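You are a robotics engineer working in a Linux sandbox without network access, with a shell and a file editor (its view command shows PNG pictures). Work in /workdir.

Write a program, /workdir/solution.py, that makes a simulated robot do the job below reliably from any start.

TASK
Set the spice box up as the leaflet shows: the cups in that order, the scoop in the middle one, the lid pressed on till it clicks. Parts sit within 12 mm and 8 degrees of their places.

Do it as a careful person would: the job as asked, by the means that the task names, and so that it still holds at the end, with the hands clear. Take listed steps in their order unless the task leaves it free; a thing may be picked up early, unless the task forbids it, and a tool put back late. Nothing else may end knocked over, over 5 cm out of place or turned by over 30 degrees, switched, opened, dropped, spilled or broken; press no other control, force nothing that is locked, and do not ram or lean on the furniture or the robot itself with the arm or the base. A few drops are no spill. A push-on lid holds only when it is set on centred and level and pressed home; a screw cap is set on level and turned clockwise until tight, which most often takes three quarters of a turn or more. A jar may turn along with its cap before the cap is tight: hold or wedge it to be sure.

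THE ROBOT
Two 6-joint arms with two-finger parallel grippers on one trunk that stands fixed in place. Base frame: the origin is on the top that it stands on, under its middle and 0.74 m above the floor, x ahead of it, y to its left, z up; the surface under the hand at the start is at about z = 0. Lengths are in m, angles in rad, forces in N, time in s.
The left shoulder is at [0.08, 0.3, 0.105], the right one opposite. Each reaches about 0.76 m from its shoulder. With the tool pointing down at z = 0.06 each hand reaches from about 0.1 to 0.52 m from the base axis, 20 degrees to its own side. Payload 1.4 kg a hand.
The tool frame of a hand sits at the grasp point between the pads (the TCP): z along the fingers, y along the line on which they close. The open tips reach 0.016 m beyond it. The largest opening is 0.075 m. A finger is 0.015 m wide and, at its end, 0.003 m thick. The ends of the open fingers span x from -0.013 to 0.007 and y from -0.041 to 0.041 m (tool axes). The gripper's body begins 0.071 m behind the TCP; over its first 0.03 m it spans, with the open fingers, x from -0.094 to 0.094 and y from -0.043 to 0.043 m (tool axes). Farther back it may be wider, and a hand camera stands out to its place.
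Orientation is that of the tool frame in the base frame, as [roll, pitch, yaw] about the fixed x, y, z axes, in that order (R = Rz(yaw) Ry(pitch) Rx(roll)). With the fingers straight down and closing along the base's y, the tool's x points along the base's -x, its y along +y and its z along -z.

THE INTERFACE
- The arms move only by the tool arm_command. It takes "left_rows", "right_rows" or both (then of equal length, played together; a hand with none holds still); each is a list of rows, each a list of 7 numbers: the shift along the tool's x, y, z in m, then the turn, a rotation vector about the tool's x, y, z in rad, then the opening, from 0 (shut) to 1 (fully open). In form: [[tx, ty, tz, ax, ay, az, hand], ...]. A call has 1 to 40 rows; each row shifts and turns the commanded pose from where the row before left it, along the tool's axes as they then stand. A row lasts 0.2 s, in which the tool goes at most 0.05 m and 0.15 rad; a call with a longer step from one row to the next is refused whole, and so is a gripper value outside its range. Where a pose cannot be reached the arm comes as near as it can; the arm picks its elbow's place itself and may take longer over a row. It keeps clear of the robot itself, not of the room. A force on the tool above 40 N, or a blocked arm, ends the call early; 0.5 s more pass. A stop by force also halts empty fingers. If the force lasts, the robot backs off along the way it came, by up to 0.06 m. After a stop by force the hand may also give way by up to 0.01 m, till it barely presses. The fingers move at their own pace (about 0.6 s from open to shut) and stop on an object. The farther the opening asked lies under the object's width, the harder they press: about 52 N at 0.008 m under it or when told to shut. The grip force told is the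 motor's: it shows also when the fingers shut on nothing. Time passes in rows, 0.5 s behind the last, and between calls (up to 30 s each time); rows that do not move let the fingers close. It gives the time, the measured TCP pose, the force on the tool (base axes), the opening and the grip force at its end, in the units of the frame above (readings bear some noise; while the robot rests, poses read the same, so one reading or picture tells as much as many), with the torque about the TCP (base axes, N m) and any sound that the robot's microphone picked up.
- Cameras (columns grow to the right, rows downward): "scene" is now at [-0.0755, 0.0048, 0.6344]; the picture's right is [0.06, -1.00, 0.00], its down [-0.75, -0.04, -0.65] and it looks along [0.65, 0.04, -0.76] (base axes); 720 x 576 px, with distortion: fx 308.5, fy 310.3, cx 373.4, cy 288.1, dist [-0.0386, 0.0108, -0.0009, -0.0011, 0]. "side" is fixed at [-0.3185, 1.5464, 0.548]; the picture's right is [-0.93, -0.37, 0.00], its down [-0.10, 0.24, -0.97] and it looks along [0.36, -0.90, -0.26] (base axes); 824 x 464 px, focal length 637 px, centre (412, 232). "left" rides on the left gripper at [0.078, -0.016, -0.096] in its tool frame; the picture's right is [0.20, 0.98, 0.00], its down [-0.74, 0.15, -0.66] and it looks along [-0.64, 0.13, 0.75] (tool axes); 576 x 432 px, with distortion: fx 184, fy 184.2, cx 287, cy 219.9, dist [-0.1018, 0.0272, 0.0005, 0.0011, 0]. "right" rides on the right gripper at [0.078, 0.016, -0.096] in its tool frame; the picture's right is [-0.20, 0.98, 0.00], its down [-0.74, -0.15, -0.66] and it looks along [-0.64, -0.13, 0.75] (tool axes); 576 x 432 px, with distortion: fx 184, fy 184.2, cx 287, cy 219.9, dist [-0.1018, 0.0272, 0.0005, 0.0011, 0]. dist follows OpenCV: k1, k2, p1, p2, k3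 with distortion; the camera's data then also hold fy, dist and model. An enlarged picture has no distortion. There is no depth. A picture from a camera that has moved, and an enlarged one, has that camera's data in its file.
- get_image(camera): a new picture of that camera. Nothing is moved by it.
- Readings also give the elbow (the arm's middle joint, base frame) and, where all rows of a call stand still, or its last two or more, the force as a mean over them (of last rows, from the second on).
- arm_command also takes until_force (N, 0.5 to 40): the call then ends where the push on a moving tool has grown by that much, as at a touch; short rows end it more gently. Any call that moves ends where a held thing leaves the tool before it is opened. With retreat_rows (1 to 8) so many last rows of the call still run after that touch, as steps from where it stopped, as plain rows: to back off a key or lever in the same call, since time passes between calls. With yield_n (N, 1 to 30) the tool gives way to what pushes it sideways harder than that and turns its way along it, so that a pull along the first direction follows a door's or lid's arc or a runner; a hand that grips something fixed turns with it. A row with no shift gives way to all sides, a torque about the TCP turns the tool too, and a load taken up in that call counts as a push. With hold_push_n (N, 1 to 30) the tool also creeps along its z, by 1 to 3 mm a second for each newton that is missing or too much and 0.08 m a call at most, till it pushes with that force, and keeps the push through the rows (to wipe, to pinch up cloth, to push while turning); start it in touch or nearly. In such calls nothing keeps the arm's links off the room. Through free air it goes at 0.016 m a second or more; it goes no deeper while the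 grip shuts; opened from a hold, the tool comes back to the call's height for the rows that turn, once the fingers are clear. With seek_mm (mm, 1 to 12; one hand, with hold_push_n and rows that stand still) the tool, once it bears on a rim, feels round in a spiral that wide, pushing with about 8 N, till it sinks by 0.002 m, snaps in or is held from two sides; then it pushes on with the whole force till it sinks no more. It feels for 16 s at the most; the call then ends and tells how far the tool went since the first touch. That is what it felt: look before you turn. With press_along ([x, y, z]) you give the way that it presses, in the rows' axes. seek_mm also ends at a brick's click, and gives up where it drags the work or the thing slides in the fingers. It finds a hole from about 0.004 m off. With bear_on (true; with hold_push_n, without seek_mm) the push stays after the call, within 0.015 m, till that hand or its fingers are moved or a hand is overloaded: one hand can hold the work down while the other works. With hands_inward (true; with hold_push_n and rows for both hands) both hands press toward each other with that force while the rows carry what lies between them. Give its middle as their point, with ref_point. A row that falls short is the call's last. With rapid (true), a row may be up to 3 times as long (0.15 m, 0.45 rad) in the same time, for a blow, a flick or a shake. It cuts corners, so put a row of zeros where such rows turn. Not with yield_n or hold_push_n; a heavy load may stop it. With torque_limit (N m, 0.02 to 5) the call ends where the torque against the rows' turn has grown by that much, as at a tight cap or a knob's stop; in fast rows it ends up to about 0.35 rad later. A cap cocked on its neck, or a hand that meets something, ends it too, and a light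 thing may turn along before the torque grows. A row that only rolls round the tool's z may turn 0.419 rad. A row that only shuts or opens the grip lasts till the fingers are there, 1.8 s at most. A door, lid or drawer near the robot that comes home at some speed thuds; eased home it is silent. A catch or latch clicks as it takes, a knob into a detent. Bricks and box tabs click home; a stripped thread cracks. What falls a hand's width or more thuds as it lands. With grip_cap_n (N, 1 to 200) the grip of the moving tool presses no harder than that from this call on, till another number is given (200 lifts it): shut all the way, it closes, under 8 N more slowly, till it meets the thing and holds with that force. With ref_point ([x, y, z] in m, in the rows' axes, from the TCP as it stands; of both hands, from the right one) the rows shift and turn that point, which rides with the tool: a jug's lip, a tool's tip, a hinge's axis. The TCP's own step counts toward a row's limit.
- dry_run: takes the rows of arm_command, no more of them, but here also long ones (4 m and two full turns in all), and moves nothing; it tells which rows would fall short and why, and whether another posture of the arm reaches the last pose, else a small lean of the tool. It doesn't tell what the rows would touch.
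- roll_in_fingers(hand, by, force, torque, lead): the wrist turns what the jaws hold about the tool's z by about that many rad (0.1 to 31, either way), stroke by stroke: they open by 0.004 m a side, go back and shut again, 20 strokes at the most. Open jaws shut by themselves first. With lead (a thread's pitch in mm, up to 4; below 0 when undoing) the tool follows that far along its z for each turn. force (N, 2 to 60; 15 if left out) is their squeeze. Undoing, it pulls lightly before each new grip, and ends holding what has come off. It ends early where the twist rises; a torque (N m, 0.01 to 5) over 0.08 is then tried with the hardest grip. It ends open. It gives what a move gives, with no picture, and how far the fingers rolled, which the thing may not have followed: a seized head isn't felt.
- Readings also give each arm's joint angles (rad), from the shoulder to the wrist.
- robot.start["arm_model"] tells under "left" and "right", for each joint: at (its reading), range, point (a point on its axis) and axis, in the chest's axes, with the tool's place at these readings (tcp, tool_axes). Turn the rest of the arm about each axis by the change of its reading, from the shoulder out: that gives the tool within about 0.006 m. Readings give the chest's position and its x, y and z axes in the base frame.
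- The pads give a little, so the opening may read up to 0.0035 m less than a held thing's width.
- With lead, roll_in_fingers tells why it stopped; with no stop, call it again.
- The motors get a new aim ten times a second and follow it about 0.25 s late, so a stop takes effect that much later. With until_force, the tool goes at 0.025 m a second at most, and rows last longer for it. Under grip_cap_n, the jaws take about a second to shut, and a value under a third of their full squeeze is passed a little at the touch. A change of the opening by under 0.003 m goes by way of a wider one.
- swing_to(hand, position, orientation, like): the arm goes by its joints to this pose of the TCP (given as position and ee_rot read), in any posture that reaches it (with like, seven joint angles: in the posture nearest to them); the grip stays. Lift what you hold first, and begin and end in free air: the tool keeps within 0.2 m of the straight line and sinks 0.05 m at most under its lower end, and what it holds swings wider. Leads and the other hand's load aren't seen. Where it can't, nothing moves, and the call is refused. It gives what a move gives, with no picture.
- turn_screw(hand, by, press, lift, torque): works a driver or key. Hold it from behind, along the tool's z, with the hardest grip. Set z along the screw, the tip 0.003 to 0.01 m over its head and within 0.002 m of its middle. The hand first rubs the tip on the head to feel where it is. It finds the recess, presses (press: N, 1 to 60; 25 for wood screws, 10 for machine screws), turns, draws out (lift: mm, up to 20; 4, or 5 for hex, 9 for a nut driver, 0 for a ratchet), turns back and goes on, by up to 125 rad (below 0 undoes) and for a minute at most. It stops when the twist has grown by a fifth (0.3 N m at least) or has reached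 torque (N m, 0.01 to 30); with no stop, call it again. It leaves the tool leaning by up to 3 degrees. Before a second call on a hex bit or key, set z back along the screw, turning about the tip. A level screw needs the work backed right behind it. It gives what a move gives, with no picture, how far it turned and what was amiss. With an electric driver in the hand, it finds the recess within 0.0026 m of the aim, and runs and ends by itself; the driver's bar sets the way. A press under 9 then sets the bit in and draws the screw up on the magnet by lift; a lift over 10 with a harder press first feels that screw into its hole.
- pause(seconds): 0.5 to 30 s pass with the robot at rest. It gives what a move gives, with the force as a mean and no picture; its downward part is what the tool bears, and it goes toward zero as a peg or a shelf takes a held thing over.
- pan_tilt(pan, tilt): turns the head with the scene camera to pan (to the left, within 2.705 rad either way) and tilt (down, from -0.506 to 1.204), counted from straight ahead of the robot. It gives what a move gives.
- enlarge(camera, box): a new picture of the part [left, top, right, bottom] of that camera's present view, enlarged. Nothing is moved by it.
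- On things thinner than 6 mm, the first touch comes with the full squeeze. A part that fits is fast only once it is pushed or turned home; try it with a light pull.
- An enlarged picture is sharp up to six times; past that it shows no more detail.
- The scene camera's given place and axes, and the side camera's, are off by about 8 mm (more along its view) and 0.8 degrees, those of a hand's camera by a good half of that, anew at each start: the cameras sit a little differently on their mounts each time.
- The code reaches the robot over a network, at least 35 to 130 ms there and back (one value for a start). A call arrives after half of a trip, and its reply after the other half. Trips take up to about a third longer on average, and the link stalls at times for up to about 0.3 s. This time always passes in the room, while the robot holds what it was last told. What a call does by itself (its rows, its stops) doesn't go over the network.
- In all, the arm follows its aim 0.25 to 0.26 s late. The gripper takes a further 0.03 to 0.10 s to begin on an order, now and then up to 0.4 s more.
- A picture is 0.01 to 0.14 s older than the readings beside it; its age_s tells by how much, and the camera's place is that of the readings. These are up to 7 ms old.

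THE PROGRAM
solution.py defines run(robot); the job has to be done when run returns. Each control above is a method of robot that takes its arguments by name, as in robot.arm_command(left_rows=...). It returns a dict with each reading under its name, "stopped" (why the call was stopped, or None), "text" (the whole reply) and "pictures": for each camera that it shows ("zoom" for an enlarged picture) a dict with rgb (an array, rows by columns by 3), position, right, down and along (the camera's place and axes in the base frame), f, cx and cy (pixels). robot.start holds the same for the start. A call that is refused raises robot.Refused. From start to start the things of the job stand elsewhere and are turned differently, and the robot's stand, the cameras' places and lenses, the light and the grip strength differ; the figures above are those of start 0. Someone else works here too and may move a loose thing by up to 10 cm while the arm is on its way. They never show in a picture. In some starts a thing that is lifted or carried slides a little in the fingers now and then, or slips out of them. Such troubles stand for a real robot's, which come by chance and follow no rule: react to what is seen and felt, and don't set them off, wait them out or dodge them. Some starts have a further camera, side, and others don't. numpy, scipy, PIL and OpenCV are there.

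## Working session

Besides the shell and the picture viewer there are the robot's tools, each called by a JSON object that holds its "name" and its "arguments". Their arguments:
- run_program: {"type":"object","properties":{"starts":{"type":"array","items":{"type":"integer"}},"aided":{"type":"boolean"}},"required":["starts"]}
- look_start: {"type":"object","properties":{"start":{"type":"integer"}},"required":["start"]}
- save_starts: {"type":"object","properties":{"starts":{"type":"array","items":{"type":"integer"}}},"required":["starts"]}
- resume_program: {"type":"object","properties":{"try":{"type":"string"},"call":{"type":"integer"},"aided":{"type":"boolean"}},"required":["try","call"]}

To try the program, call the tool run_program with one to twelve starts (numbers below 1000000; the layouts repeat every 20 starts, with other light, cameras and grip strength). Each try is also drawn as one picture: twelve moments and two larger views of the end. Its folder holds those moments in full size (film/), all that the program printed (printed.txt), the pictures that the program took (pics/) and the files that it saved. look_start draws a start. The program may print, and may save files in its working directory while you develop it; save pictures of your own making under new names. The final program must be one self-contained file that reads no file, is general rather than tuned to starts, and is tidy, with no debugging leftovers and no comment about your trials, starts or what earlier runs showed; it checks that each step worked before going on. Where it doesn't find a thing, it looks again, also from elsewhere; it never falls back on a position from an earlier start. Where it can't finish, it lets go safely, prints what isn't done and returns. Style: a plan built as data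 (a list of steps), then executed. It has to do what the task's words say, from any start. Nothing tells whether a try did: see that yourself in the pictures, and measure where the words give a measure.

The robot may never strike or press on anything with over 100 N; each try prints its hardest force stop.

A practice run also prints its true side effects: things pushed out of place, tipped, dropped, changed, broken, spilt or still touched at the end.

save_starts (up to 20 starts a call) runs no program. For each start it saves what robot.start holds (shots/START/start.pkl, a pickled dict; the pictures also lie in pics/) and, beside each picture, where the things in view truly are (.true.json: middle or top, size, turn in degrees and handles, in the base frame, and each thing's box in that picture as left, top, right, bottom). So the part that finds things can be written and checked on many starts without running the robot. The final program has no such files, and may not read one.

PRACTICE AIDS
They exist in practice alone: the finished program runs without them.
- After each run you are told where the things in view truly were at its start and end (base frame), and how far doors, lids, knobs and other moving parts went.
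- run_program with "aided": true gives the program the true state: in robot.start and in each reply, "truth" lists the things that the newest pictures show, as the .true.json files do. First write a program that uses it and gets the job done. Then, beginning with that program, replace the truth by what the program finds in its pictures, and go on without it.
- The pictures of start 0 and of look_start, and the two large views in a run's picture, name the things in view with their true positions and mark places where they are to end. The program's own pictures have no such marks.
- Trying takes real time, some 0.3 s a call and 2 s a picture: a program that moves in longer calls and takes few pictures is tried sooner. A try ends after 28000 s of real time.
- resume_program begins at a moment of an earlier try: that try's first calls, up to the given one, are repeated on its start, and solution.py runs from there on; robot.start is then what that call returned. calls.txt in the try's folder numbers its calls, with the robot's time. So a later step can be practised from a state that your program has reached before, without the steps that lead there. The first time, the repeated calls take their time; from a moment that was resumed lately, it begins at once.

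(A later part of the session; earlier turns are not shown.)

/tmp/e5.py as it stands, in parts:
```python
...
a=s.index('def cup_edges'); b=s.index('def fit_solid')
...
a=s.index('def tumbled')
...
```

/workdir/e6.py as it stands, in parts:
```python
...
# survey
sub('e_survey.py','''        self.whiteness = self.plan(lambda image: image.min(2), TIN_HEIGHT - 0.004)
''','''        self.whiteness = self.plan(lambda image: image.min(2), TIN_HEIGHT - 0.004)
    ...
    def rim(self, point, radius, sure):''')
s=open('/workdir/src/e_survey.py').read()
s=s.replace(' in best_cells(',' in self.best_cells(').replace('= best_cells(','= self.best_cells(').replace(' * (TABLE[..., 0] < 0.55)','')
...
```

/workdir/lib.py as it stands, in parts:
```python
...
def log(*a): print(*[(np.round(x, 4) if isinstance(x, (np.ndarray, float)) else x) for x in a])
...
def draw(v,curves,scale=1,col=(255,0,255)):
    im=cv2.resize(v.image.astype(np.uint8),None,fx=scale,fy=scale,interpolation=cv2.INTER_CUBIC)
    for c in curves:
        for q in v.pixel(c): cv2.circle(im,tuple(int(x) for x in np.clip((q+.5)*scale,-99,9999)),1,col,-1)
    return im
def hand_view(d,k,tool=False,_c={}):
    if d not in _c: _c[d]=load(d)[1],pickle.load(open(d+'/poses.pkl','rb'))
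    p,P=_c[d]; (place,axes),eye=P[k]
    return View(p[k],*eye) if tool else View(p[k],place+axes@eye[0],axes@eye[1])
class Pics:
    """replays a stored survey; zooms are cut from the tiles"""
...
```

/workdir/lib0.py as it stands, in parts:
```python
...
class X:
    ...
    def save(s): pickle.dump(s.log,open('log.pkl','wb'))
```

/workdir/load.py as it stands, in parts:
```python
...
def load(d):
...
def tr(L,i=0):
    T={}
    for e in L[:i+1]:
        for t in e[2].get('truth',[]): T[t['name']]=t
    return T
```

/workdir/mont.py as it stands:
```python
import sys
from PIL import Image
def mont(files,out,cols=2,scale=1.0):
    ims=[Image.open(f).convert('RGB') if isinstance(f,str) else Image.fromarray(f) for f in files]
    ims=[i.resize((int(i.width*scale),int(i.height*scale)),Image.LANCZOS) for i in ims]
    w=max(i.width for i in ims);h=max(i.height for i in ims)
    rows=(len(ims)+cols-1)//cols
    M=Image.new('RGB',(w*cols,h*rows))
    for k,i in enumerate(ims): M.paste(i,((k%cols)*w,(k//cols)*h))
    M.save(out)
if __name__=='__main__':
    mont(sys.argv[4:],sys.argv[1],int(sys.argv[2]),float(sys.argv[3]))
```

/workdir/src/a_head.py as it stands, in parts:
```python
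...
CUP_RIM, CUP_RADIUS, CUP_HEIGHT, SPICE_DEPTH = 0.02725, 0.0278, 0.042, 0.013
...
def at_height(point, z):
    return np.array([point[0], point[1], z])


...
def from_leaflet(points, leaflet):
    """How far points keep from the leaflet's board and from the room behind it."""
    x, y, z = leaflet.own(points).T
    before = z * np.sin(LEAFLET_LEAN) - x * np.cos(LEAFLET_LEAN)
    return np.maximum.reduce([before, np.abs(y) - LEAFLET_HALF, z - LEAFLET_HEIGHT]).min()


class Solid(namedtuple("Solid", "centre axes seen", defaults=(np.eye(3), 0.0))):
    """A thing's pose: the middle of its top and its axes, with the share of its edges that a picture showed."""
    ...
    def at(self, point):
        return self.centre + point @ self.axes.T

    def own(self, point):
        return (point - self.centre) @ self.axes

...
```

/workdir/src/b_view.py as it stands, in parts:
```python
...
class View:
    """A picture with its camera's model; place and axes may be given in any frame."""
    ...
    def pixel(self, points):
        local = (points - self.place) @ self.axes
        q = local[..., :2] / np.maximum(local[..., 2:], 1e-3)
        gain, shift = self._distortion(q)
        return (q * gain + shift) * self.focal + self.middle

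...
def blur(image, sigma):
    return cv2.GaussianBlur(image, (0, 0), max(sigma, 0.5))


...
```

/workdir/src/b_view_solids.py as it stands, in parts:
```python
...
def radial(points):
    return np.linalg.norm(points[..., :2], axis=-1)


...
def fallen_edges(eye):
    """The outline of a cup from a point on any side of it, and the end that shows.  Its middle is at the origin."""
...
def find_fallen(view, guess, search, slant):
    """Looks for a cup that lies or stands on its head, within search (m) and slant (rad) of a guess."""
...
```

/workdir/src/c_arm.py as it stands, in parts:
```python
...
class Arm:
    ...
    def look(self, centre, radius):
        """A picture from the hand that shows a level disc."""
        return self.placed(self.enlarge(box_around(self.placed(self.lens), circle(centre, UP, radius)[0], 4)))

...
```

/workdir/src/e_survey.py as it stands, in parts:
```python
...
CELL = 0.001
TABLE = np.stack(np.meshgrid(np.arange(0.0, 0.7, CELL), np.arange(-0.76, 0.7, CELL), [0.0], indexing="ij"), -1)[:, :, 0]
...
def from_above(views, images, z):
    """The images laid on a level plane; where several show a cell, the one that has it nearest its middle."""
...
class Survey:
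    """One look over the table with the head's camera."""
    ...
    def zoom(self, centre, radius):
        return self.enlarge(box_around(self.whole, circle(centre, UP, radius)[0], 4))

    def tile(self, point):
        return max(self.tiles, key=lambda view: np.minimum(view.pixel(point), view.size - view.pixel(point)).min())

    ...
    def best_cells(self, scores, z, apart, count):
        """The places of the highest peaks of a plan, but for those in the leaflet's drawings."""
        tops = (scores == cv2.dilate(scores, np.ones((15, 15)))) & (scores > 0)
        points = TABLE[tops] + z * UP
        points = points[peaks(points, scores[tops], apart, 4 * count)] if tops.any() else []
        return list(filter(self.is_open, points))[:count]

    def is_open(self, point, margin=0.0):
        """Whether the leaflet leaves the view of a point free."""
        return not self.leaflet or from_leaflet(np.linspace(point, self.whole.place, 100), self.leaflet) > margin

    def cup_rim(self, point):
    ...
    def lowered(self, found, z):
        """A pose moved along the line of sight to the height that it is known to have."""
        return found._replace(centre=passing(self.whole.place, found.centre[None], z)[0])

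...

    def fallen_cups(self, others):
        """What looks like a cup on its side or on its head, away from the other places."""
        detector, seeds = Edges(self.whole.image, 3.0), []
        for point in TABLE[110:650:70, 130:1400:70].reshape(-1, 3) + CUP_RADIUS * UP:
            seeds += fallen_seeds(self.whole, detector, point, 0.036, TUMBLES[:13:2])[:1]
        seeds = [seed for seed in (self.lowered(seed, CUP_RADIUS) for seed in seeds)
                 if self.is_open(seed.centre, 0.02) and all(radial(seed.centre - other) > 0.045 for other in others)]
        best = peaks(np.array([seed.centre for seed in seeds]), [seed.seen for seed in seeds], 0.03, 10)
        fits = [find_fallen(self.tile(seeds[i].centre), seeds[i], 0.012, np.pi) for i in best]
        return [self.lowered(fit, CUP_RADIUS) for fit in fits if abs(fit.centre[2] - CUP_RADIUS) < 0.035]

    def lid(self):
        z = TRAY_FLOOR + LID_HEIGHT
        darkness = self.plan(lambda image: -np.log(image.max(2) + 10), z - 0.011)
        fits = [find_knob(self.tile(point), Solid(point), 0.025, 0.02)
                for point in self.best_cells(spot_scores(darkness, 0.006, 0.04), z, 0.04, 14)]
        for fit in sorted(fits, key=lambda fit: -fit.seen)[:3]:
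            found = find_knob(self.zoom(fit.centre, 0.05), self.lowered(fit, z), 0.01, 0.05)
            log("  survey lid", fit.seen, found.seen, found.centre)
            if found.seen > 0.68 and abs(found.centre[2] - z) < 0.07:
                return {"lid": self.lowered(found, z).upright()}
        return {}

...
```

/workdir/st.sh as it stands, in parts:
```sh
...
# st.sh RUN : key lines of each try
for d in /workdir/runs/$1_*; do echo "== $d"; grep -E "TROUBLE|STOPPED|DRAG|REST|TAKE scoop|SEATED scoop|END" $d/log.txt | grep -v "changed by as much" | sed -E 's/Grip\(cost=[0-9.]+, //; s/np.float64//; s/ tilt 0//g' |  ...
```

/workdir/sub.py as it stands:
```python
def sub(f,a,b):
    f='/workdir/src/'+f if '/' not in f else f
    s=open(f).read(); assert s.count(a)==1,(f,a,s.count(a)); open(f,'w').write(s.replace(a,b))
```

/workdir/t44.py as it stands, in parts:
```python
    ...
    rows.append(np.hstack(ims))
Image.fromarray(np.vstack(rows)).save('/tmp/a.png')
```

```bash
cd /workdir && for s in 1 9; do echo "=== $s"; grep -vE "line |track|held|sight tin|survey cups|survey lid|survey tin|calibrate|changed by as much" runs/030_start$s/log.txt | sed -E 's/Grip\(cost=[0-9.]+, //; s/np.float64//; s/(must|pink|card|cumi|lid|tin) \[[^]]*\] //g' | cut -c1-260 | awk '/TOPPLED chilli/{p=1} p'; done; cat lib.py load.py
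```

```text
=== 1
[117 190s] TOPPLED chilli [0.13 0.1  0.  ] 70.0
[182 271s]   survey fallen 0.81 [431 203   7] t168/180 0.72 [ 156 -295    7] t78/180 0.69 [ 146 -287    7] t83/180 0.68 [ 545 -522    7] t90/180 0.68 [  24 -517    7] t76/180 0.66 [410  70   7] t171/180 0.65 [  29 -513    7] t87/180 0.65 [ 380 -496    7] t101/
[182 271s] SURVEY turm [-17  21   0] coco [-8 23 -2] chil [431 203   7] t168/180 seated ['turmeric'] spots 15
[182 271s] TAKE chilli left cost 51.5 tilt 50 yaw 0 point=(0, 0, 0), depth=0.01, facing=None, slide=0, width=0.055, opening=0.072)
[185 311s]   sight chilli 0.47022894 [-2.31 -0.15 10.31] [  1.46 -57.27] z 38.1 true [429 203  17] t91/180
[185 311s] TROUBLE the hand's camera does not find the chilli where it was
[251 395s]   survey fallen 0.73 [  42 -512    7] t84/180 0.73 [  28 -512    7] t75/180 0.69 [  28 -519    7] t77/180 0.68 [ 380 -498    7] t103/180 0.67 [ 150 -296    7] t92/180 0.63 [ 139 -298    7] t71/180 0.63 [ 401 -505    7] t78/180 0.62 [ 346 -502    7] 
[251 395s] SURVEY turm [-17  21   0] coco [-8 23 -2] chil [  42 -512    7] t84/180 seated ['turmeric'] spots 13
[251 395s] TAKE chilli right cost 4.3 tilt 0 yaw 10 point=(0, 0, 0), depth=0.01, facing=None, slide=0, width=0.055, opening=0.072)
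[257 447s]   sight chilli 0.2857143 [17.92 -1.96 -2.  ] [  0.73 -56.88] z 25.8 true [  60 -514    5] t83/180
[257 447s] TROUBLE the hand's camera does not find the chilli where it was
[320 527s]   survey fallen 0.80 [-18  22   7] t171/180 0.69 [131 426   7] t155/180 0.67 [ 146 -290    7] t81/180 0.66 [ 146 -290    7] t81/180 0.65 [ 247 -453    7] t91/180 0.65 [ 163 -300    7] t84/180 0.63 [ 346 -502    7] t162/180 0.62 [ 411 -512    7] t101
[320 527s] SURVEY turm [-16  21   0] coco [-8 23 -2] chil [-18  22   7] t171/180 seated ['turmeric'] spots 14
[370 527s] TAKE chilli left cost 34.4 tilt -15 yaw -160 point=(0, 0, 0), depth=0.01, facing=None, slide=0, width=0.055, opening=0.072)
[373 583s]   sight chilli 0.7692308 [  1.3   -4.47 -14.57] [-5.46 -1.67] z 13.2 true [-17  18  -8] t174/180
[375 586s]   sight chilli 0.67373806 [-6.44  0.18  0.61] [-8.69 -1.99] z 13.8 true [-23  18  -7] t171/180
[377 588s]   sight chilli 0.7190007 [ 0.98 -0.43  1.42] [-7.96 -2.56] z 15.3 true [-22  17  -6] t172/180
[380 593s]   down chilli short 1.361 [ 0.41 -0.44  1.36]
[382 597s] REST chilli [0.18 0.08 0.03] 0.0 -20.0 tilt 50.0 cost 27.99
[386 611s]   touch at -18.794 [-0.9 -1.7  9.4] [-16  17 -10] t107/180
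[453 698s]   survey fallen 0.85 [-7 22  7] t176/180 0.69 [331 -83   7] t88/180 0.68 [  60 -762    7] t94/180 0.64 [ 279 -638    7] t103/180 0.64 [  61 -658    7] t95/180 0.63 [ 338 -665    7] t106/180 0.63 [  53 -434    7] t168/180 0.63 [ 307 -709    7] t87/18
[453 698s] SURVEY turm [-16  21   0] coco [-8 23 -2] chil [-7 22  7] t176/180 seated ['turmeric'] spots 12
[466 698s] TAKE chilli right cost 32.8 tilt -22 yaw 160 point=(0, 0, 0), depth=0.01, facing=None, slide=0, width=0.055, opening=0.072)
[469 737s]   sight chilli 0.9399073 [ -3.98  -7.53 -13.53] [ 1.48 -0.28] z 14.3 true [-11  14  -7] t178/180
[471 741s]   sight chilli 0.775614 [-2.96  1.55  2.33] [ 1.33 -0.24] z 16.6 true [-14  16  -4] t179/180
[473 742s]   sight chilli 0.7994987 [-0.17  0.36 -0.59] [-0.56  1.08] z 16.0 true [-15  16  -5] t179/180
[475 746s]   down chilli short 0.778 [-0.2   0.41  0.78]
[477 751s] REST chilli [0.44 0.06 0.03] 0.0 100.0 tilt 50.0 cost 28.178
[482 764s]   touch at -22.121 [-0.3 -0.2  4.4] [ -7   6 -13] t108/180
[551 851s]   survey fallen 0.67 [30 29  7] t90/180 0.66 [  36 -632    7] t102/180 0.64 [-23  18   7] t173/180 0.63 [  67 -648    7] t99/180 0.63 [ 88 -83   7] t90/180 0.63 [  56 -649    7] t95/180 0.63 [-203 -427    7] t164/180 0.62 [-192 -435    7] t169/180
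[551 851s] SURVEY turm [-16  21   0] coco [-8 23 -2] chil [30 29  7] t90/180 seated ['turmeric'] spots 14
[551 851s] TAKE chilli left cost 23.2 tilt 20 yaw 10 point=(0, 0, 0), depth=0.01, facing=None, slide=0, width=0.055, opening=0.072)
[554 894s]   sight chilli 0.34257495 [-26.06   7.64 -21.39] [ -4.4  -57.12] z 6.4 true [  4  36 -15] t89/180
[554 894s] TROUBLE the hand's camera does not find the chilli where it was
[619 973s]   survey fallen 0.69 [  92 -196    7] t175/180 0.65 [  39 -639    7] t103/180 0.65 [ 69 -48   7] t93/180 0.63 [  67 -650    7] t99/180 0.63 [  81 -656    7] t100/180 0.62 [-231 -651    7] t94/180 0.62 [ 159 -638    7] t100/180 0.62 [-22  16   7] t16
[619 973s] SURVEY turm [-16  21   0] coco [-8 23 -2] chil [  92 -196    7] t175/180 seated ['turmeric'] spots 14
[619 973s] TROUBLE no grip takes the chilli on its way
[682 1063s]   survey fallen 0.68 [-27  18   7] t175/180 0.66 [ 86 123   7] t95/180 0.63 [-188 -436    7] t76/180 0.63 [  36 -629    7] t99/180 0.63 [  89 -646    7] t103/180 0.62 [  66 -648    7] t99/180 0.62 [ 165 -647    7] t162/180 0.62 [ 70 -49   7] t90/18
[682 1063s] SURVEY turm [-16  21   0] coco [-8 23 -2] chil [-27  18   7] t175/180 seated ['turmeric'] spots 16
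[682 1063s] TAKE chilli left cost 33.3 tilt -22 yaw 70 point=(0, 0, 0), depth=0.01, facing=None, slide=0, width=0.055, opening=0.072)
[685 1103s]   sight chilli 0.93846154 [ 15.09   2.27 -21.28] [0.91 1.04] z 6.5 true [-12  20 -14] t179/180
[687 1106s]   sight chilli 0.11532492 [-1.83  6.79  2.24] [ 1.18 -3.19] z 8.8 true [  4  96 -12] t177/180
[687 1106s] TROUBLE the hand's camera does not find the chilli where it was
[755 1189s]   survey fallen 0.65 [  22 -566    7] t164/180 0.64 [  76 -572    7] t78/180 0.63 [  21 -568    7] t163/180 0.63 [  76 -573    7] t78/180 0.63 [  21 -567    7] t163/180 0.63 [-167 -364    7] t94/180 0.61 [-187 -578    7] t101/180 0.61 [104   1   7]
[755 1189s] SURVEY turm [-16  21   0] coco [-8 23 -2] chil [  22 -566    7] t164/180 seated ['turmeric'] spots 15
[755 1189s] TAKE chilli right cost 35.9 tilt 25 yaw -10 point=(0, 0, 0), depth=0.01, facing=None, slide=0, width=0.055, opening=0.072)
[757 1226s]   sight chilli 0.40225458 [  6.35 -33.88   5.92] [ -0.48 -54.28] z 33.7 true [  28 -600   13] t71/180
[757 1226s] TROUBLE the hand's camera does not find the chilli where it was
[757 1226s] RESULT chilli False [140  43  -8] tilt 180
=== 9
[203 349s] TOPPLED chilli [ 0.2  -0.12  0.  ] 65.0
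[264 431s]   survey fallen 0.71 [ 10 -13  -4] t102/68 0.67 [162 188  -4] t150/68 0.67 [ 107 -167   -4] t77/68 0.65 [   2 -430   -4] t83/68 0.61 [251 170  -4] t96/68 0.59 [149 238  -4] t162/68 0.58 [413 418  -4] t103/68 0.57 [ 117 -163   -4] t88/68
[264 431s] SURVEY turm [  6 -12   0] coco [  7 -14  -2] chil [ 10 -13  -4] t102/68 seated ['turmeric'] spots 14
[441 431s] TAKE chilli right cost 10.5 tilt -22 yaw 80 point=(0, 0, 0), depth=0.01, facing=None, slide=0, width=0.055, opening=0.072)
[444 510s]   sight chilli 0.4552614 [-7.68 -3.62  6.55] [10.45 -1.44] z 34.4 true [  2 -17   2] t169/68
[444 510s] TROUBLE the hand's camera does not find the chilli where it was
[506 595s]   survey fallen 0.68 [   2 -428   -4] t84/68 0.64 [ 107 -167   -4] t75/68 0.62 [411 419  -4] t103/68 0.61 [ 117 -168   -4] t93/68 0.58 [362 351  -4] t82/68 0.58 [151 239  -4] t157/68 0.57 [161 243  -4] t153/68 0.57 [ 346 -449   -4] t165/68
[506 595s] SURVEY turm [  6 -12   0] coco [  7 -14  -2] chil [   2 -428   -4] t84/68 seated ['turmeric'] spots 15
[506 595s] TAKE chilli right cost 4.0 tilt 0 yaw 10 point=(0, 0, 0), depth=0.01, facing=None, slide=0, width=0.055, opening=0.072)
[508 634s]   sight chilli 0.49329478 [ 2.39 -6.57 -5.04] [  3.33 -57.18] z 22.8 true [   4 -435   -9] t91/68
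[508 634s] TROUBLE the hand's camera does not find the chilli where it was
[573 710s]   survey fallen 0.73 [ 107 -167   -4] t71/68 0.66 [404 415  -4] t87/68 0.58 [159 190  -4] t156/68 0.58 [161 243  -4] t154/68 0.57 [361 345  -4] t89/68 0.57 [ 118 -167   -4] t92/68 0.56 [411 419  -4] t104/68 0.55 [248 258  -4] t90/68
[573 710s] SURVEY turm [  6 -12   0] coco [  7 -14  -2] chil [ 107 -167   -4] t71/68 seated ['turmeric'] spots 14
[573 710s] TAKE chilli right cost 2.9 tilt 0 yaw -100 point=(0, 0, 0), depth=0.01, facing=None, slide=0, width=0.055, opening=0.072)
[575 745s]   sight chilli 0.653327 [ 25.38  -1.92 -10.16] [56.95  5.79] z 17.6 true [ 132 -169  -14] t87/68
[575 745s]     end 0.021 [-0.2   0.07  0.02]
[579 753s] TAKE chilli right cost 3.9 tilt 25 yaw 10 point=(0, 0, 0), depth=0.01, facing=None, slide=0, width=0.055, opening=0.072)
[581 762s]   sight chilli 0.6054907 [ -8.86 -12.1   -6.99] [  5.77 -57.  ] z 10.6 true [ 123 -181  -21] t90/68
[581 762s]     end 0.083 [0.14 0.13 0.02]
[582 770s] TAKE chilli right cost 4.3 tilt 0 yaw -80 point=(0, 0, 0), depth=0.01, facing=None, slide=0, width=0.055, opening=0.072)
[584 778s]   sight chilli 0.62743694 [ 13.63  -3.09 -18.36] [56.86  4.21] z -7.7 true [ 137 -184  -40] t96/68
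[584 778s] TROUBLE the hand's camera does not find the chilli where it was
[649 856s]   survey fallen 0.59 [145 244  -4] t163/68 0.57 [335 292  -4] t84/68 0.57 [ 128 -423   -4] t87/68 0.56 [356 126  -4] t103/68 0.55 [370 350  -4] t60/68 0.55 [375 407  -4] t162/68 0.55 [265 609  -4] t91/68 0.55 [294 101  -4] t82/68
[649 856s] SURVEY turm [  6 -12   0] coco [  7 -14  -2] seated ['turmeric'] spots 15
[709 952s]   survey fallen 0.59 [414 412  -4] t95/68 0.59 [109 350  -4] t152/68 0.58 [412 414  -4] t95/68 0.57 [375 408  -4] t164/68 0.56 [138 244  -4] t89/68 0.56 [363 346  -4] t87/68 0.56 [137 240  -4] t88/68 0.54 [ 434 -429   -4] t97/68
[709 952s] SURVEY turm [  6 -12   0] coco [  7 -14  -2] seated ['turmeric'] spots 16
[709 952s] TROUBLE the chilli is nowhere to be seen
[771 1046s]   survey fallen 0.74 [405 420  -4] t95/68 0.56 [358 127  -4] t101/68 0.56 [ 407 -420   -4] t90/68 0.56 [265 611  -4] t91/68 0.55 [296 102  -4] t80/68 0.55 [ 128 -423   -4] t93/68 0.55 [112 339  -4] t86/68 0.55 [161 243  -4] t154/68
[771 1046s] SURVEY turm [  6 -12   0] coco [  7 -14  -2] chil [405 420  -4] t95/68 seated ['turmeric'] spots 16
[771 1046s] TAKE chilli left cost 64.3 tilt 35 yaw -30 point=(0, 0, 0), depth=0.01, facing=None, slide=0, width=0.055, opening=0.072)
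[774 1082s]   sight chilli 0.464579 [ 7.74  2.92 -0.81] [ -1.48 -57.23] z 27.0 true [413 423  -5] t88/68
[774 1082s] TROUBLE the hand's camera does not find the chilli where it was
[839 1163s]   survey fallen 0.58 [120 348  -4] t89/68 0.57 [151 239  -4] t156/68 0.57 [ 127 -421   -4] t96/68 0.56 [361 344  -4] t90/68 0.56 [ 99 346  -4] t160/68 0.56 [401  97  -4] t80/68 0.55 [266 610  -4] t92/68 0.55 [ 427 -418   -4] t103/68
[839 1163s] SURVEY turm [  6 -12   0] coco [  7 -14  -2] seated ['turmeric'] spots 14
[898 1259s]   survey fallen 0.62 [ 524 -410   -4] t95/68 0.61 [253 178  -4] t93/68 0.59 [120 348  -4] t90/68 0.58 [ 425 -420   -4] t77/68 0.58 [151 239  -4] t157/68 0.57 [363 344  -4] t157/68 0.56 [ 128 -423   -4] t90/68 0.55 [357 126  -4] t102/68
[898 1259s] SURVEY turm [  6 -12   0] coco [  7 -14  -2] chil [ 524 -410   -4] t95/68 seated ['turmeric'] spots 14
[898 1259s] TROUBLE no grip takes the chilli on its way
[898 1259s] RESULT chilli False [-176 -203    3] tilt 68
import glob
for _f in sorted(glob.glob('/workdir/src/[a-h]_*.py')): exec(compile(open(_f).read(),_f,'exec'))
np.set_printoptions(precision=4, suppress=True, linewidth=200)
def log(*a): print(*[(np.round(x, 4) if isinstance(x, (np.ndarray, float)) else x) for x in a])
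from load import *
class Fake:
    def __init__(s,L,p): s.start=L[0][2]; s.L=L; s.p=p; s.i=0
    def __getattr__(s,n):
        def f(**k):
            s.i+=1; r=dict(s.L[s.i][2]); assert s.L[s.i][0]==n,(s.i,n,s.L[s.i][0])
            if s.i in s.p: r['pictures']={c:s.p[s.i] for c in r['pictures']}
            return r
        return f
def arms_of(L,p):
    f=Fake(L,p); A={s:Arm(f,s) for s in ('left','right')}
    for a in A.values(): a.calibrate()
    return A
def at_call(A,L,k):
    a=A[L[k][1]['camera']]; a.reading=[e[2] for e in L[:k] if 'left_ee_rot' in e[2]][-1]; return a
def draw(v,curves,scale=1,col=(255,0,255)):
    im=cv2.resize(v.image.astype(np.uint8),None,fx=scale,fy=scale,interpolation=cv2.INTER_CUBIC)
    for c in curves:
        for q in v.pixel(c): cv2.circle(im,tuple(int(x) for x in np.clip((q+.5)*scale,-99,9999)),1,col,-1)
    return im
def hand_view(d,k,tool=False,_c={}):
    if d not in _c: _c[d]=load(d)[1],pickle.load(open(d+'/poses.pkl','rb'))
    p,P=_c[d]; (place,axes),eye=P[k]
    return View(p[k],*eye) if tool else View(p[k],place+axes@eye[0],axes@eye[1])
class Pics:
    """replays a stored survey; zooms are cut from the tiles"""
    def __init__(s,pics): s.pics=list(pics); s.i=0
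    def get_image(s,camera): s.i=0; return {'pictures':{'scene':s.pics[0]}}
    def enlarge(s,camera,box): s.i+=1; return {'pictures':{'zoom':s.pics[s.i]}}
def stored(f):
    pics,T,key=pickle.load(open(f,'rb')); S=Survey(Pics(pics),None); S.zoom=lambda c,r: S.tile(c); return S,T,key
import pickle,glob,os,re,numpy as np
from PIL import Image
from mont import mont
def load(d):
    L=pickle.load(open(d+'/log.pkl','rb'))
    files=sorted((f for f in glob.glob(d+'/pics/*.png') if not os.path.basename(f).startswith('000_')),key=lambda f:int(os.path.basename(f).split('_')[0]))
    k=0; pics={}
    for c,p in L[0][2]['pictures'].items():
        if os.path.exists(f'{d}/pics/000_{c}.png'): p['rgb']=np.array(Image.open(f'{d}/pics/000_{c}.png').convert('RGB'))
    for i,(n,kw,r) in enumerate(L):
        if i==0: continue
        for c,p in r['pictures'].items():
            if k<len(files): pics[i]=Lazy(p,files[k]); k+=1
    return L,pics
class Lazy(dict):
    def __init__(s,p,f): super().__init__(p); s.file=f
    def __getitem__(s,k):
        if k=='rgb': return np.array(Image.open(s.file).convert('RGB'))
        return super().__getitem__(k)
def tr(L,i=0):
    T={}
    for e in L[:i+1]:
        for t in e[2].get('truth',[]): T[t['name']]=t
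    return T
```

```bash
cd /workdir && cat > t45.py <<'EOF'
from lib import *
import sys
d=sys.argv[1]; L,p=load(d)
ims=[]
for k in map(int,sys.argv[2:]):
    im=p[k]['rgb']; im=cv2.resize(im,(720,540)); cv2.putText(im,str(k),(5,25),0,.8,(255,255,0),2); ims.append(im)
while len(ims)%2: ims.append(0*ims[0])
Image.fromarray(np.vstack([np.hstack(ims[i:i+2]) for i in range(0,len(ims),2)])).save('/tmp/a.png')
EOF
python t45.py runs/030_start14 202 204 217 225; cat runs/030_start14/printed.txt | tail; cat runs/030_start12/printed.txt | tail -5
```

```text
solution.py:630: UserWarning: Gimbal lock detected. Setting third angle to zero since it is not possible to uniquely determine all angles.
  return self.forward(self.solve(place, axes))[:2]
solution.py:690: UserWarning: Gimbal lock detected. Setting third angle to zero since it is not possible to uniquely determine all angles.
  error = self.chain.influence(self.chain.solve(*read)) @ self.errors
Trouble at 'put the coconut cup in its place': the fingers met something beside the coconut.
Trouble at 'put the coconut cup in its place': the fingers met something beside the coconut.
Trouble at 'put the coconut cup in its place': the fingers met something beside the coconut.
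Trouble at 'put the coconut cup in its place': no grip takes the coconut on its way.
Trouble at 'put the coconut cup in its place': no grip takes the coconut on its way.
Trouble at 'put the coconut cup in its place': no grip takes the coconut on its way.
Trouble at 'put the turmeric cup in its place': the hand's camera does not find the tin where it was.
solution.py:630: UserWarning: Gimbal lock detected. Setting third angle to zero since it is not possible to uniquely determine all angles.
  return self.forward(self.solve(place, axes))[:2]
solution.py:690: UserWarning: Gimbal lock detected. Setting third angle to zero since it is not possible to uniquely determine all angles.
  error = self.chain.influence(self.chain.solve(*read)) @ self.errors
```

View /tmp/a.png

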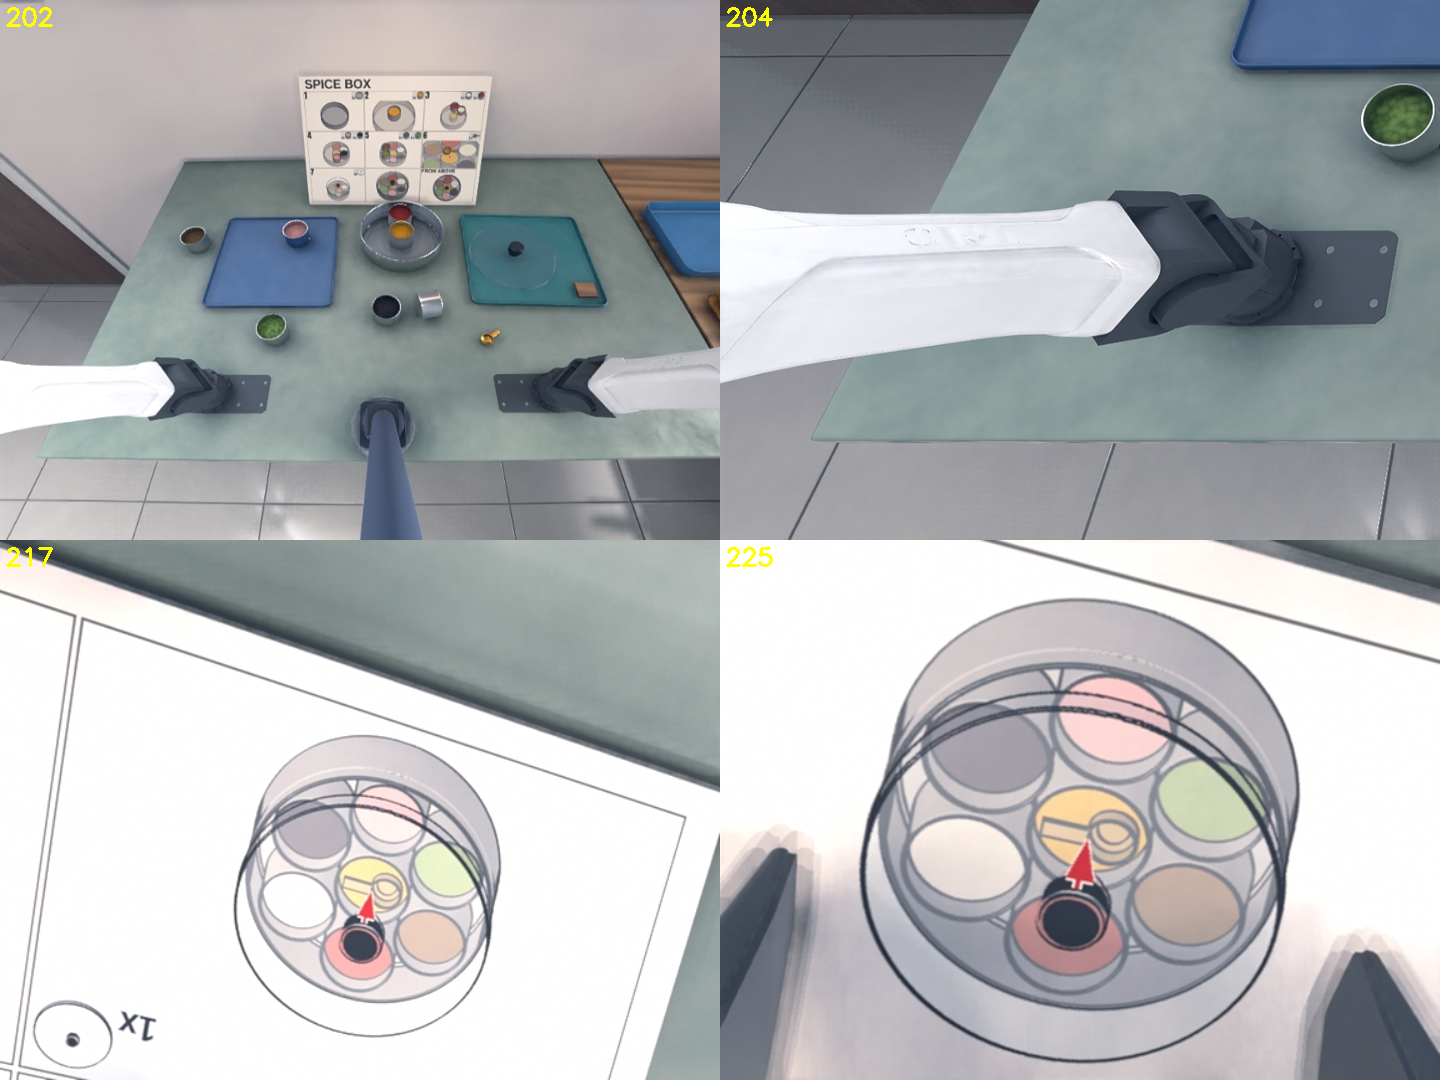

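```bash
cd /workdir
cat > t46.py <<'EOF'
from lib import *
import sys,time
cases=[('030_start14',200,'coconut cup'),('030_start1',118,'red chilli cup'),('030_start1',387,'red chilli cup'),('030_start1',483,'red chilli cup'),('030_start9',204,'red chilli cup'),('024_start13',74,'red chilli cup'),('018_start8',200,None),('029_start28',273,'cardamom cup')]
ims=[]
for d,k,name in cases:
    L,p=load('runs/'+d)
    sc=[i for i,e in enumerate(L) if e[0]=='get_image' and e[1].get('camera')=='scene']
    a=sc[0]; b=[i for i in sc if i>=k][0]
    va,vb=View(p[a]),View(p[b])
    T=tr(L,b)
    if name is None: name=max((n for n in T if 'cup' in n),key=lambda n:T[n]['tilt'])
    now,before=(from_above([v],[np.log(v.image+20)],CUP_RADIUS) for v in (vb,va))
    change=blur(np.minimum(np.abs(blur(now-before,1.5)).mean(2),0.3),0.012/CELL)
    c=np.array(T[name]['centre'])
    i,j=int(c[0]/CELL),int((c[1]+.76)/CELL)
    print(d,a,b,name,c,T[name]['tilt'],'change at',change[min(i,699),j].round(3),'median',np.median(change).round(3))
    im=np.uint8(np.clip(np.exp(now)-20,0,255))[::-1,::-1]; ch=np.uint8(np.clip(change*1000,0,255))[::-1,::-1]
    ims.append(cv2.resize(np.hstack([im,np.dstack([ch]*3)]),None,fx=.33,fy=.33,interpolation=cv2.INTER_AREA))
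Image.fromarray(np.vstack([np.hstack(ims[i:i+2]) for i in range(0,len(ims),2)])).save('/tmp/a.png')
EOF
python t46.py
```

```text
030_start14 16 202 coconut cup [ 0.233 -0.093  0.028] 89 change at 0.185 median 0.024
030_start1 15 121 red chilli cup [ 0.106 -0.085  0.021] 180 change at 0.164 median 0.024
030_start1 15 393 red chilli cup [0.193 0.061 0.021] 180 change at 0.187 median 0.026
030_start1 15 489 red chilli cup [0.45  0.051 0.021] 180 change at 0.082 median 0.026
030_start9 15 207 red chilli cup [ 0.147 -0.238  0.032] 68 change at 0.237 median 0.032
024_start13 15 78 red chilli cup [0.436 0.02  0.031] 166 change at 0.292 median 0.015
018_start8 11 218 mustard seed cup [ 0.721 -0.037  0.028] 89 change at 0.16 median 0.021
029_start28 15 277 cardamom cup [0.216 0.006 0.027] 16 change at 0.261 median 0.009
```

View /tmp/a.png

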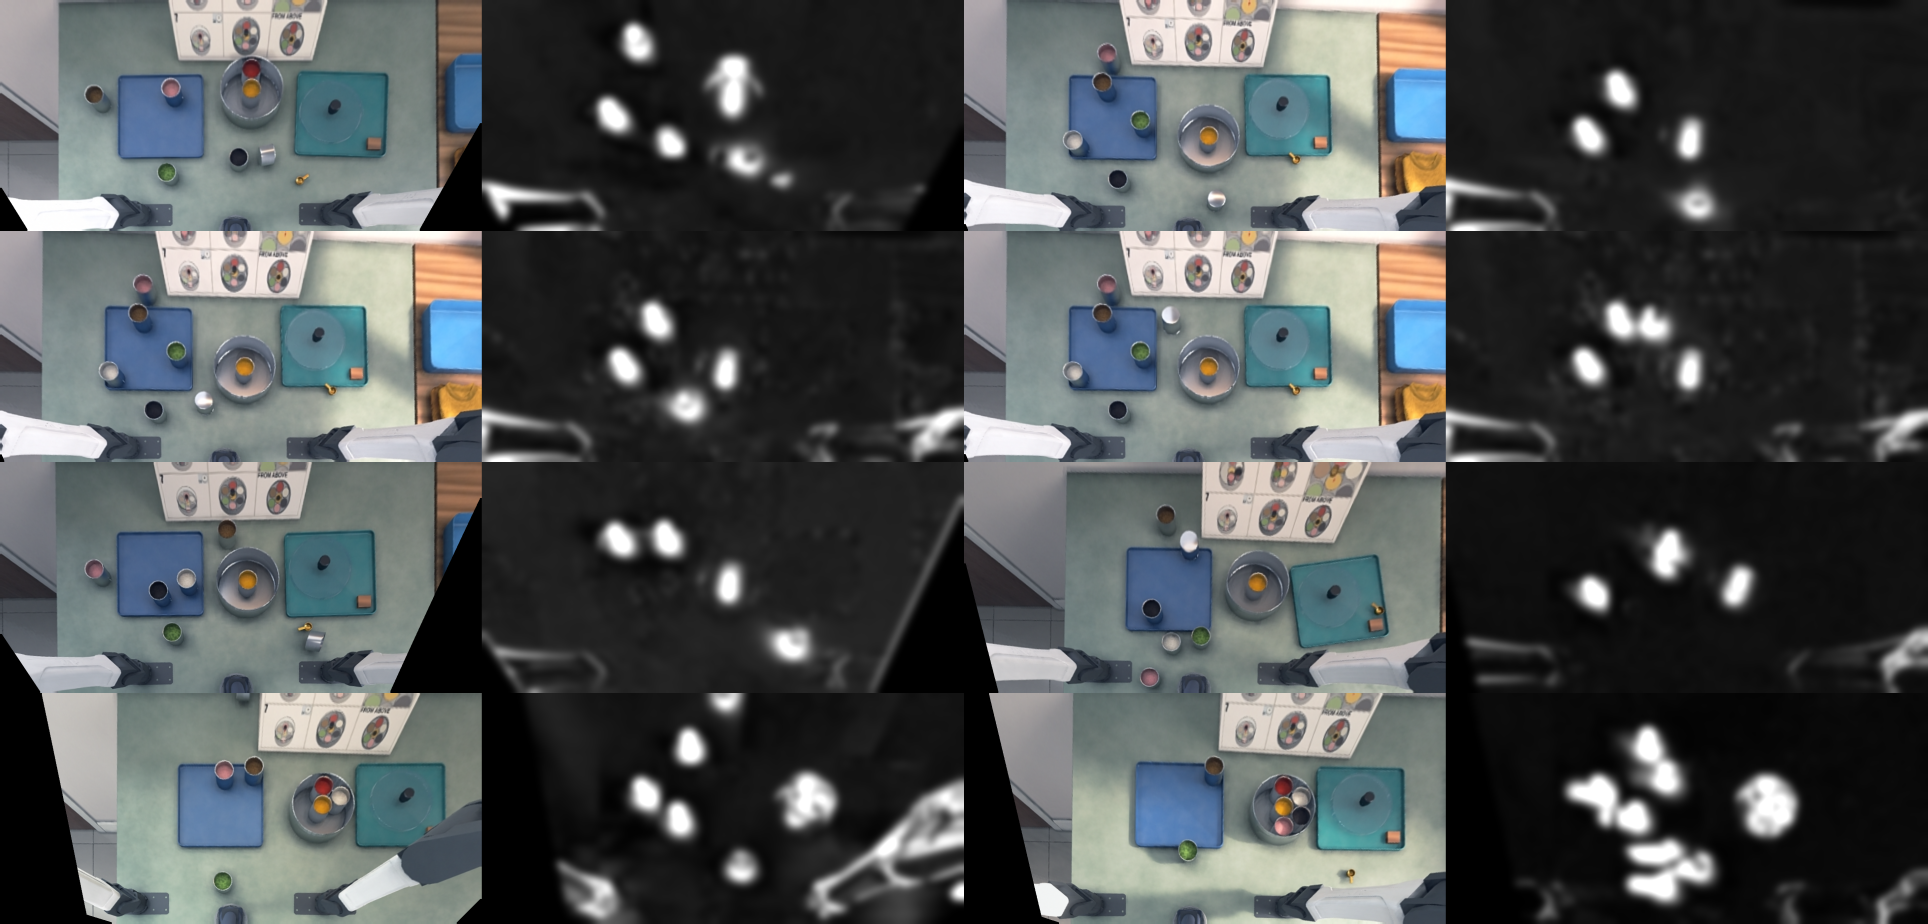

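```bash
cd /workdir && python - <<'EOF'
from sub import sub
s=open('src/e_survey.py').read()
a=s.index('    def fallen_cups(self, others):'); b=s.index('    def lid(self):')
s=s[:a]+'''    def fallen_cups(self, first, others):
        """What looks like a cup on its side or on its head, where the table has changed since the first look."""
        now, before = (from_above([view], [np.log(view.image + 20)], CUP_RADIUS) for view in (self.whole, first.whole))
        change = blur(np.minimum(np.abs(blur(now - before, 1.5)).mean(2), 0.2), 0.016 / CELL) * (TABLE[..., 0] > 0.07)
        points = [point for point in self.best_cells(change * (change > 0.08), CUP_RADIUS, 0.03, 20)
                  if all(radial(point - other) > 0.03 for other in others)]
        fits = [find_fallen(self.zoom(point, 0.08), Solid(point), 0.03, np.pi) for point in points]
        return [self.lowered(fit, CUP_RADIUS) for fit in fits if abs(fit.centre[2] - CUP_RADIUS) < 0.035]

'''+s[b:]
open('src/e_survey.py','w').write(s)
sub('e_survey.py','''    def is_open(self, point, margin=0.0):
        """Whether the leaflet leaves the view of a point free."""
        return not self.leaflet or from_leaflet(np.linspace(point, self.whole.place, 100), self.leaflet) > margin
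''','''    def is_open(self, point):
        """Whether a point lies clear of the leaflet, and the leaflet leaves the view of it free."""
        return not self.leaflet or from_leaflet(np.linspace(point, self.whole.place, 100), self.leaflet) > point[2] / 2
''')
EOF
cat > t46.py <<'EOF'
from lib import *
import sys,time
cases=[('030_start14',200,'coconut cup'),('030_start1',118,'red chilli cup'),('030_start1',387,'red chilli cup'),('030_start1',483,'red chilli cup'),('030_start9',204,'red chilli cup'),('024_start13',74,'red chilli cup'),('029_start28',273,'cardamom cup')]
ims=[]
def sv(p,k):
    S=Survey(Pics([p[k+i] for i in range(7)]),None); S.zoom=lambda c,r: S.tile(c); return S
for d,k,name in cases:
    L,p=load('runs/'+d)
    sc=[i for i,e in enumerate(L) if e[0]=='get_image' and e[1].get('camera')=='scene']
    a=sc[0]; b=[i for i in sc if i>=k][0]
    A,B=sv(p,a),sv(p,b)
    T=tr(L,b); c=np.array(T[name]['centre'])
    others=[np.array(t['centre']) for n,t in T.items() if 'cup' in n and n!=name]
    t=time.time(); F=sorted(B.fallen_cups(A,others),key=lambda f:-f.seen)
    print(d,T[name]['tilt'],'%.0fs'%(time.time()-t),*['%.2f %s t%.0f'%(f.seen,np.round((f.centre-c)[:2]*1000).astype(int),np.degrees(f.slant)) for f in F[:6]],sep=' | ')
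    near=min(F,key=lambda f:radial(f.centre-c))
    for f in (near,[g for g in F if g is not near][0] if len(F)>1 else near):
        v=B.tile(f.centre); im=draw(v,[f.at(fallen_edges(f.own(v.place))[0])],2); q=(v.pixel(f.centre)*2).astype(int)
        im=cv2.copyMakeBorder(im,130,130,130,130,cv2.BORDER_CONSTANT); ims.append(im[q[1]:q[1]+260,q[0]:q[0]+260])
Image.fromarray(np.vstack([np.hstack(ims[0::2]),np.hstack(ims[1::2])])).save('/tmp/a.png')
EOF
python t46.py
```

```text
030_start14 | 89 | 2s | 0.80 [ -4 -15] t87 | 0.50 [-114  727] t76 | 0.45 [267 277] t134 | 0.40 [156 446] t76 | 0.38 [ -58 -110] t89
030_start1 | 180 | 3s | 0.88 [153  45] t164 | 0.47 [319 225] t97 | 0.44 [136 374] t76 | 0.38 [ 33 799] t88 | 0.37 [ 27 799] t91
030_start1 | 180 | 3s | 0.55 [ -32 -739] t94 | 0.50 [235  79] t100 | 0.49 [ -88 -696] t86 | 0.40 [-55 655] t89 | 0.40 [ 49 227] t76 | 0.37 [-61 646] t148
030_start1 | 180 | 2s | 0.85 [-24  20] t176 | 0.54 [-294 -725] t81 | 0.43 [-207  235] t76 | 0.36 [-319  666] t157 | 0.36 [-313  666] t88
030_start9 | 68 | 2s | 0.59 [-8 -9] t102 | 0.39 [338 358] t86 | 0.35 [298 545] t95
024_start13 | 166 | 2s | 0.88 [ 9 -4] t166 | 0.66 [-222 -805] t74 | 0.46 [-304 -693] t84 | 0.35 [-309 -749] t109 | 0.28 [-92 216] t99
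029_start28 | 16 | 3s | 0.96 [ 5 16] t156 | 0.43 [242  -8] t145 | 0.40 [-15 -31] t88 | 0.34 [-142   10] t88 | 0.24 [305 106] t93 | 0.24 [143 144] t92
```

View /tmp/a.png

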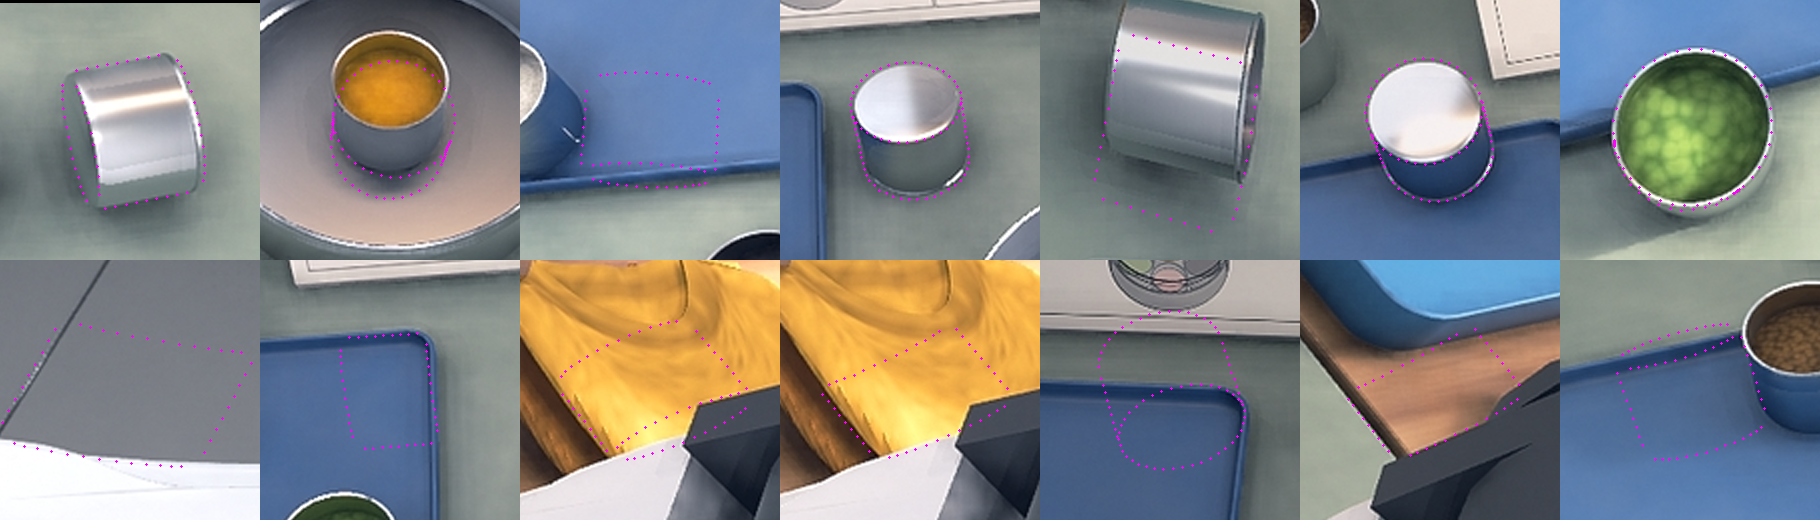

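```bash
cd /workdir && cat > t47.py <<'EOF'
from lib import *
ims=[]
def sv(p,k):
    S=Survey(Pics([p[k+i] for i in range(7)]),None); S.zoom=lambda c,r: S.tile(c); return S
L,p=load('runs/030_start1')
for b in (121,393):
    B=sv(p,b); c=np.array(tr(L,b)['red chilli cup']['centre'])+[-.012,.02,0]
    v=B.tile(c); f=find_fallen(v,Solid(at_height(c,CUP_RADIUS)),.03,np.pi); print(f.seen,f.centre,c,np.degrees(f.slant))
    im=draw(v,[f.at(fallen_edges(f.own(v.place))[0])],3); q=(v.pixel(f.centre)*3).astype(int)
    im=cv2.copyMakeBorder(im,240,240,240,240,cv2.BORDER_CONSTANT); ims.append(cv2.resize(im[q[1]:q[1]+480,q[0]:q[0]+480],(480,360*4//3))[:360*4//3])
row=[np.hstack(ims)]
def hv(d,k,name):
    v=hand_view(d,k); return cv2.resize(v.image.astype(np.uint8),(480,360))
H=[hv('runs/030_start1',k,0) for k in (373,375,469,473,554,685)]+[hv('runs/030_start9',444,0),hv('runs/030_start9',444,0)*0]
Image.fromarray(np.vstack([np.hstack([row[0],0*row[0]]),np.hstack(H[:4]),np.hstack(H[4:])])).save('/tmp/a.png')
EOF
python t47.py
```

```text
0.8826286 [ 0.1043 -0.0678 -0.0202] [ 0.094 -0.065  0.021] 175.49286823002524
0.865268 [ 0.1918  0.085  -0.0071] [0.181 0.081 0.021] 176.2500446509804
```

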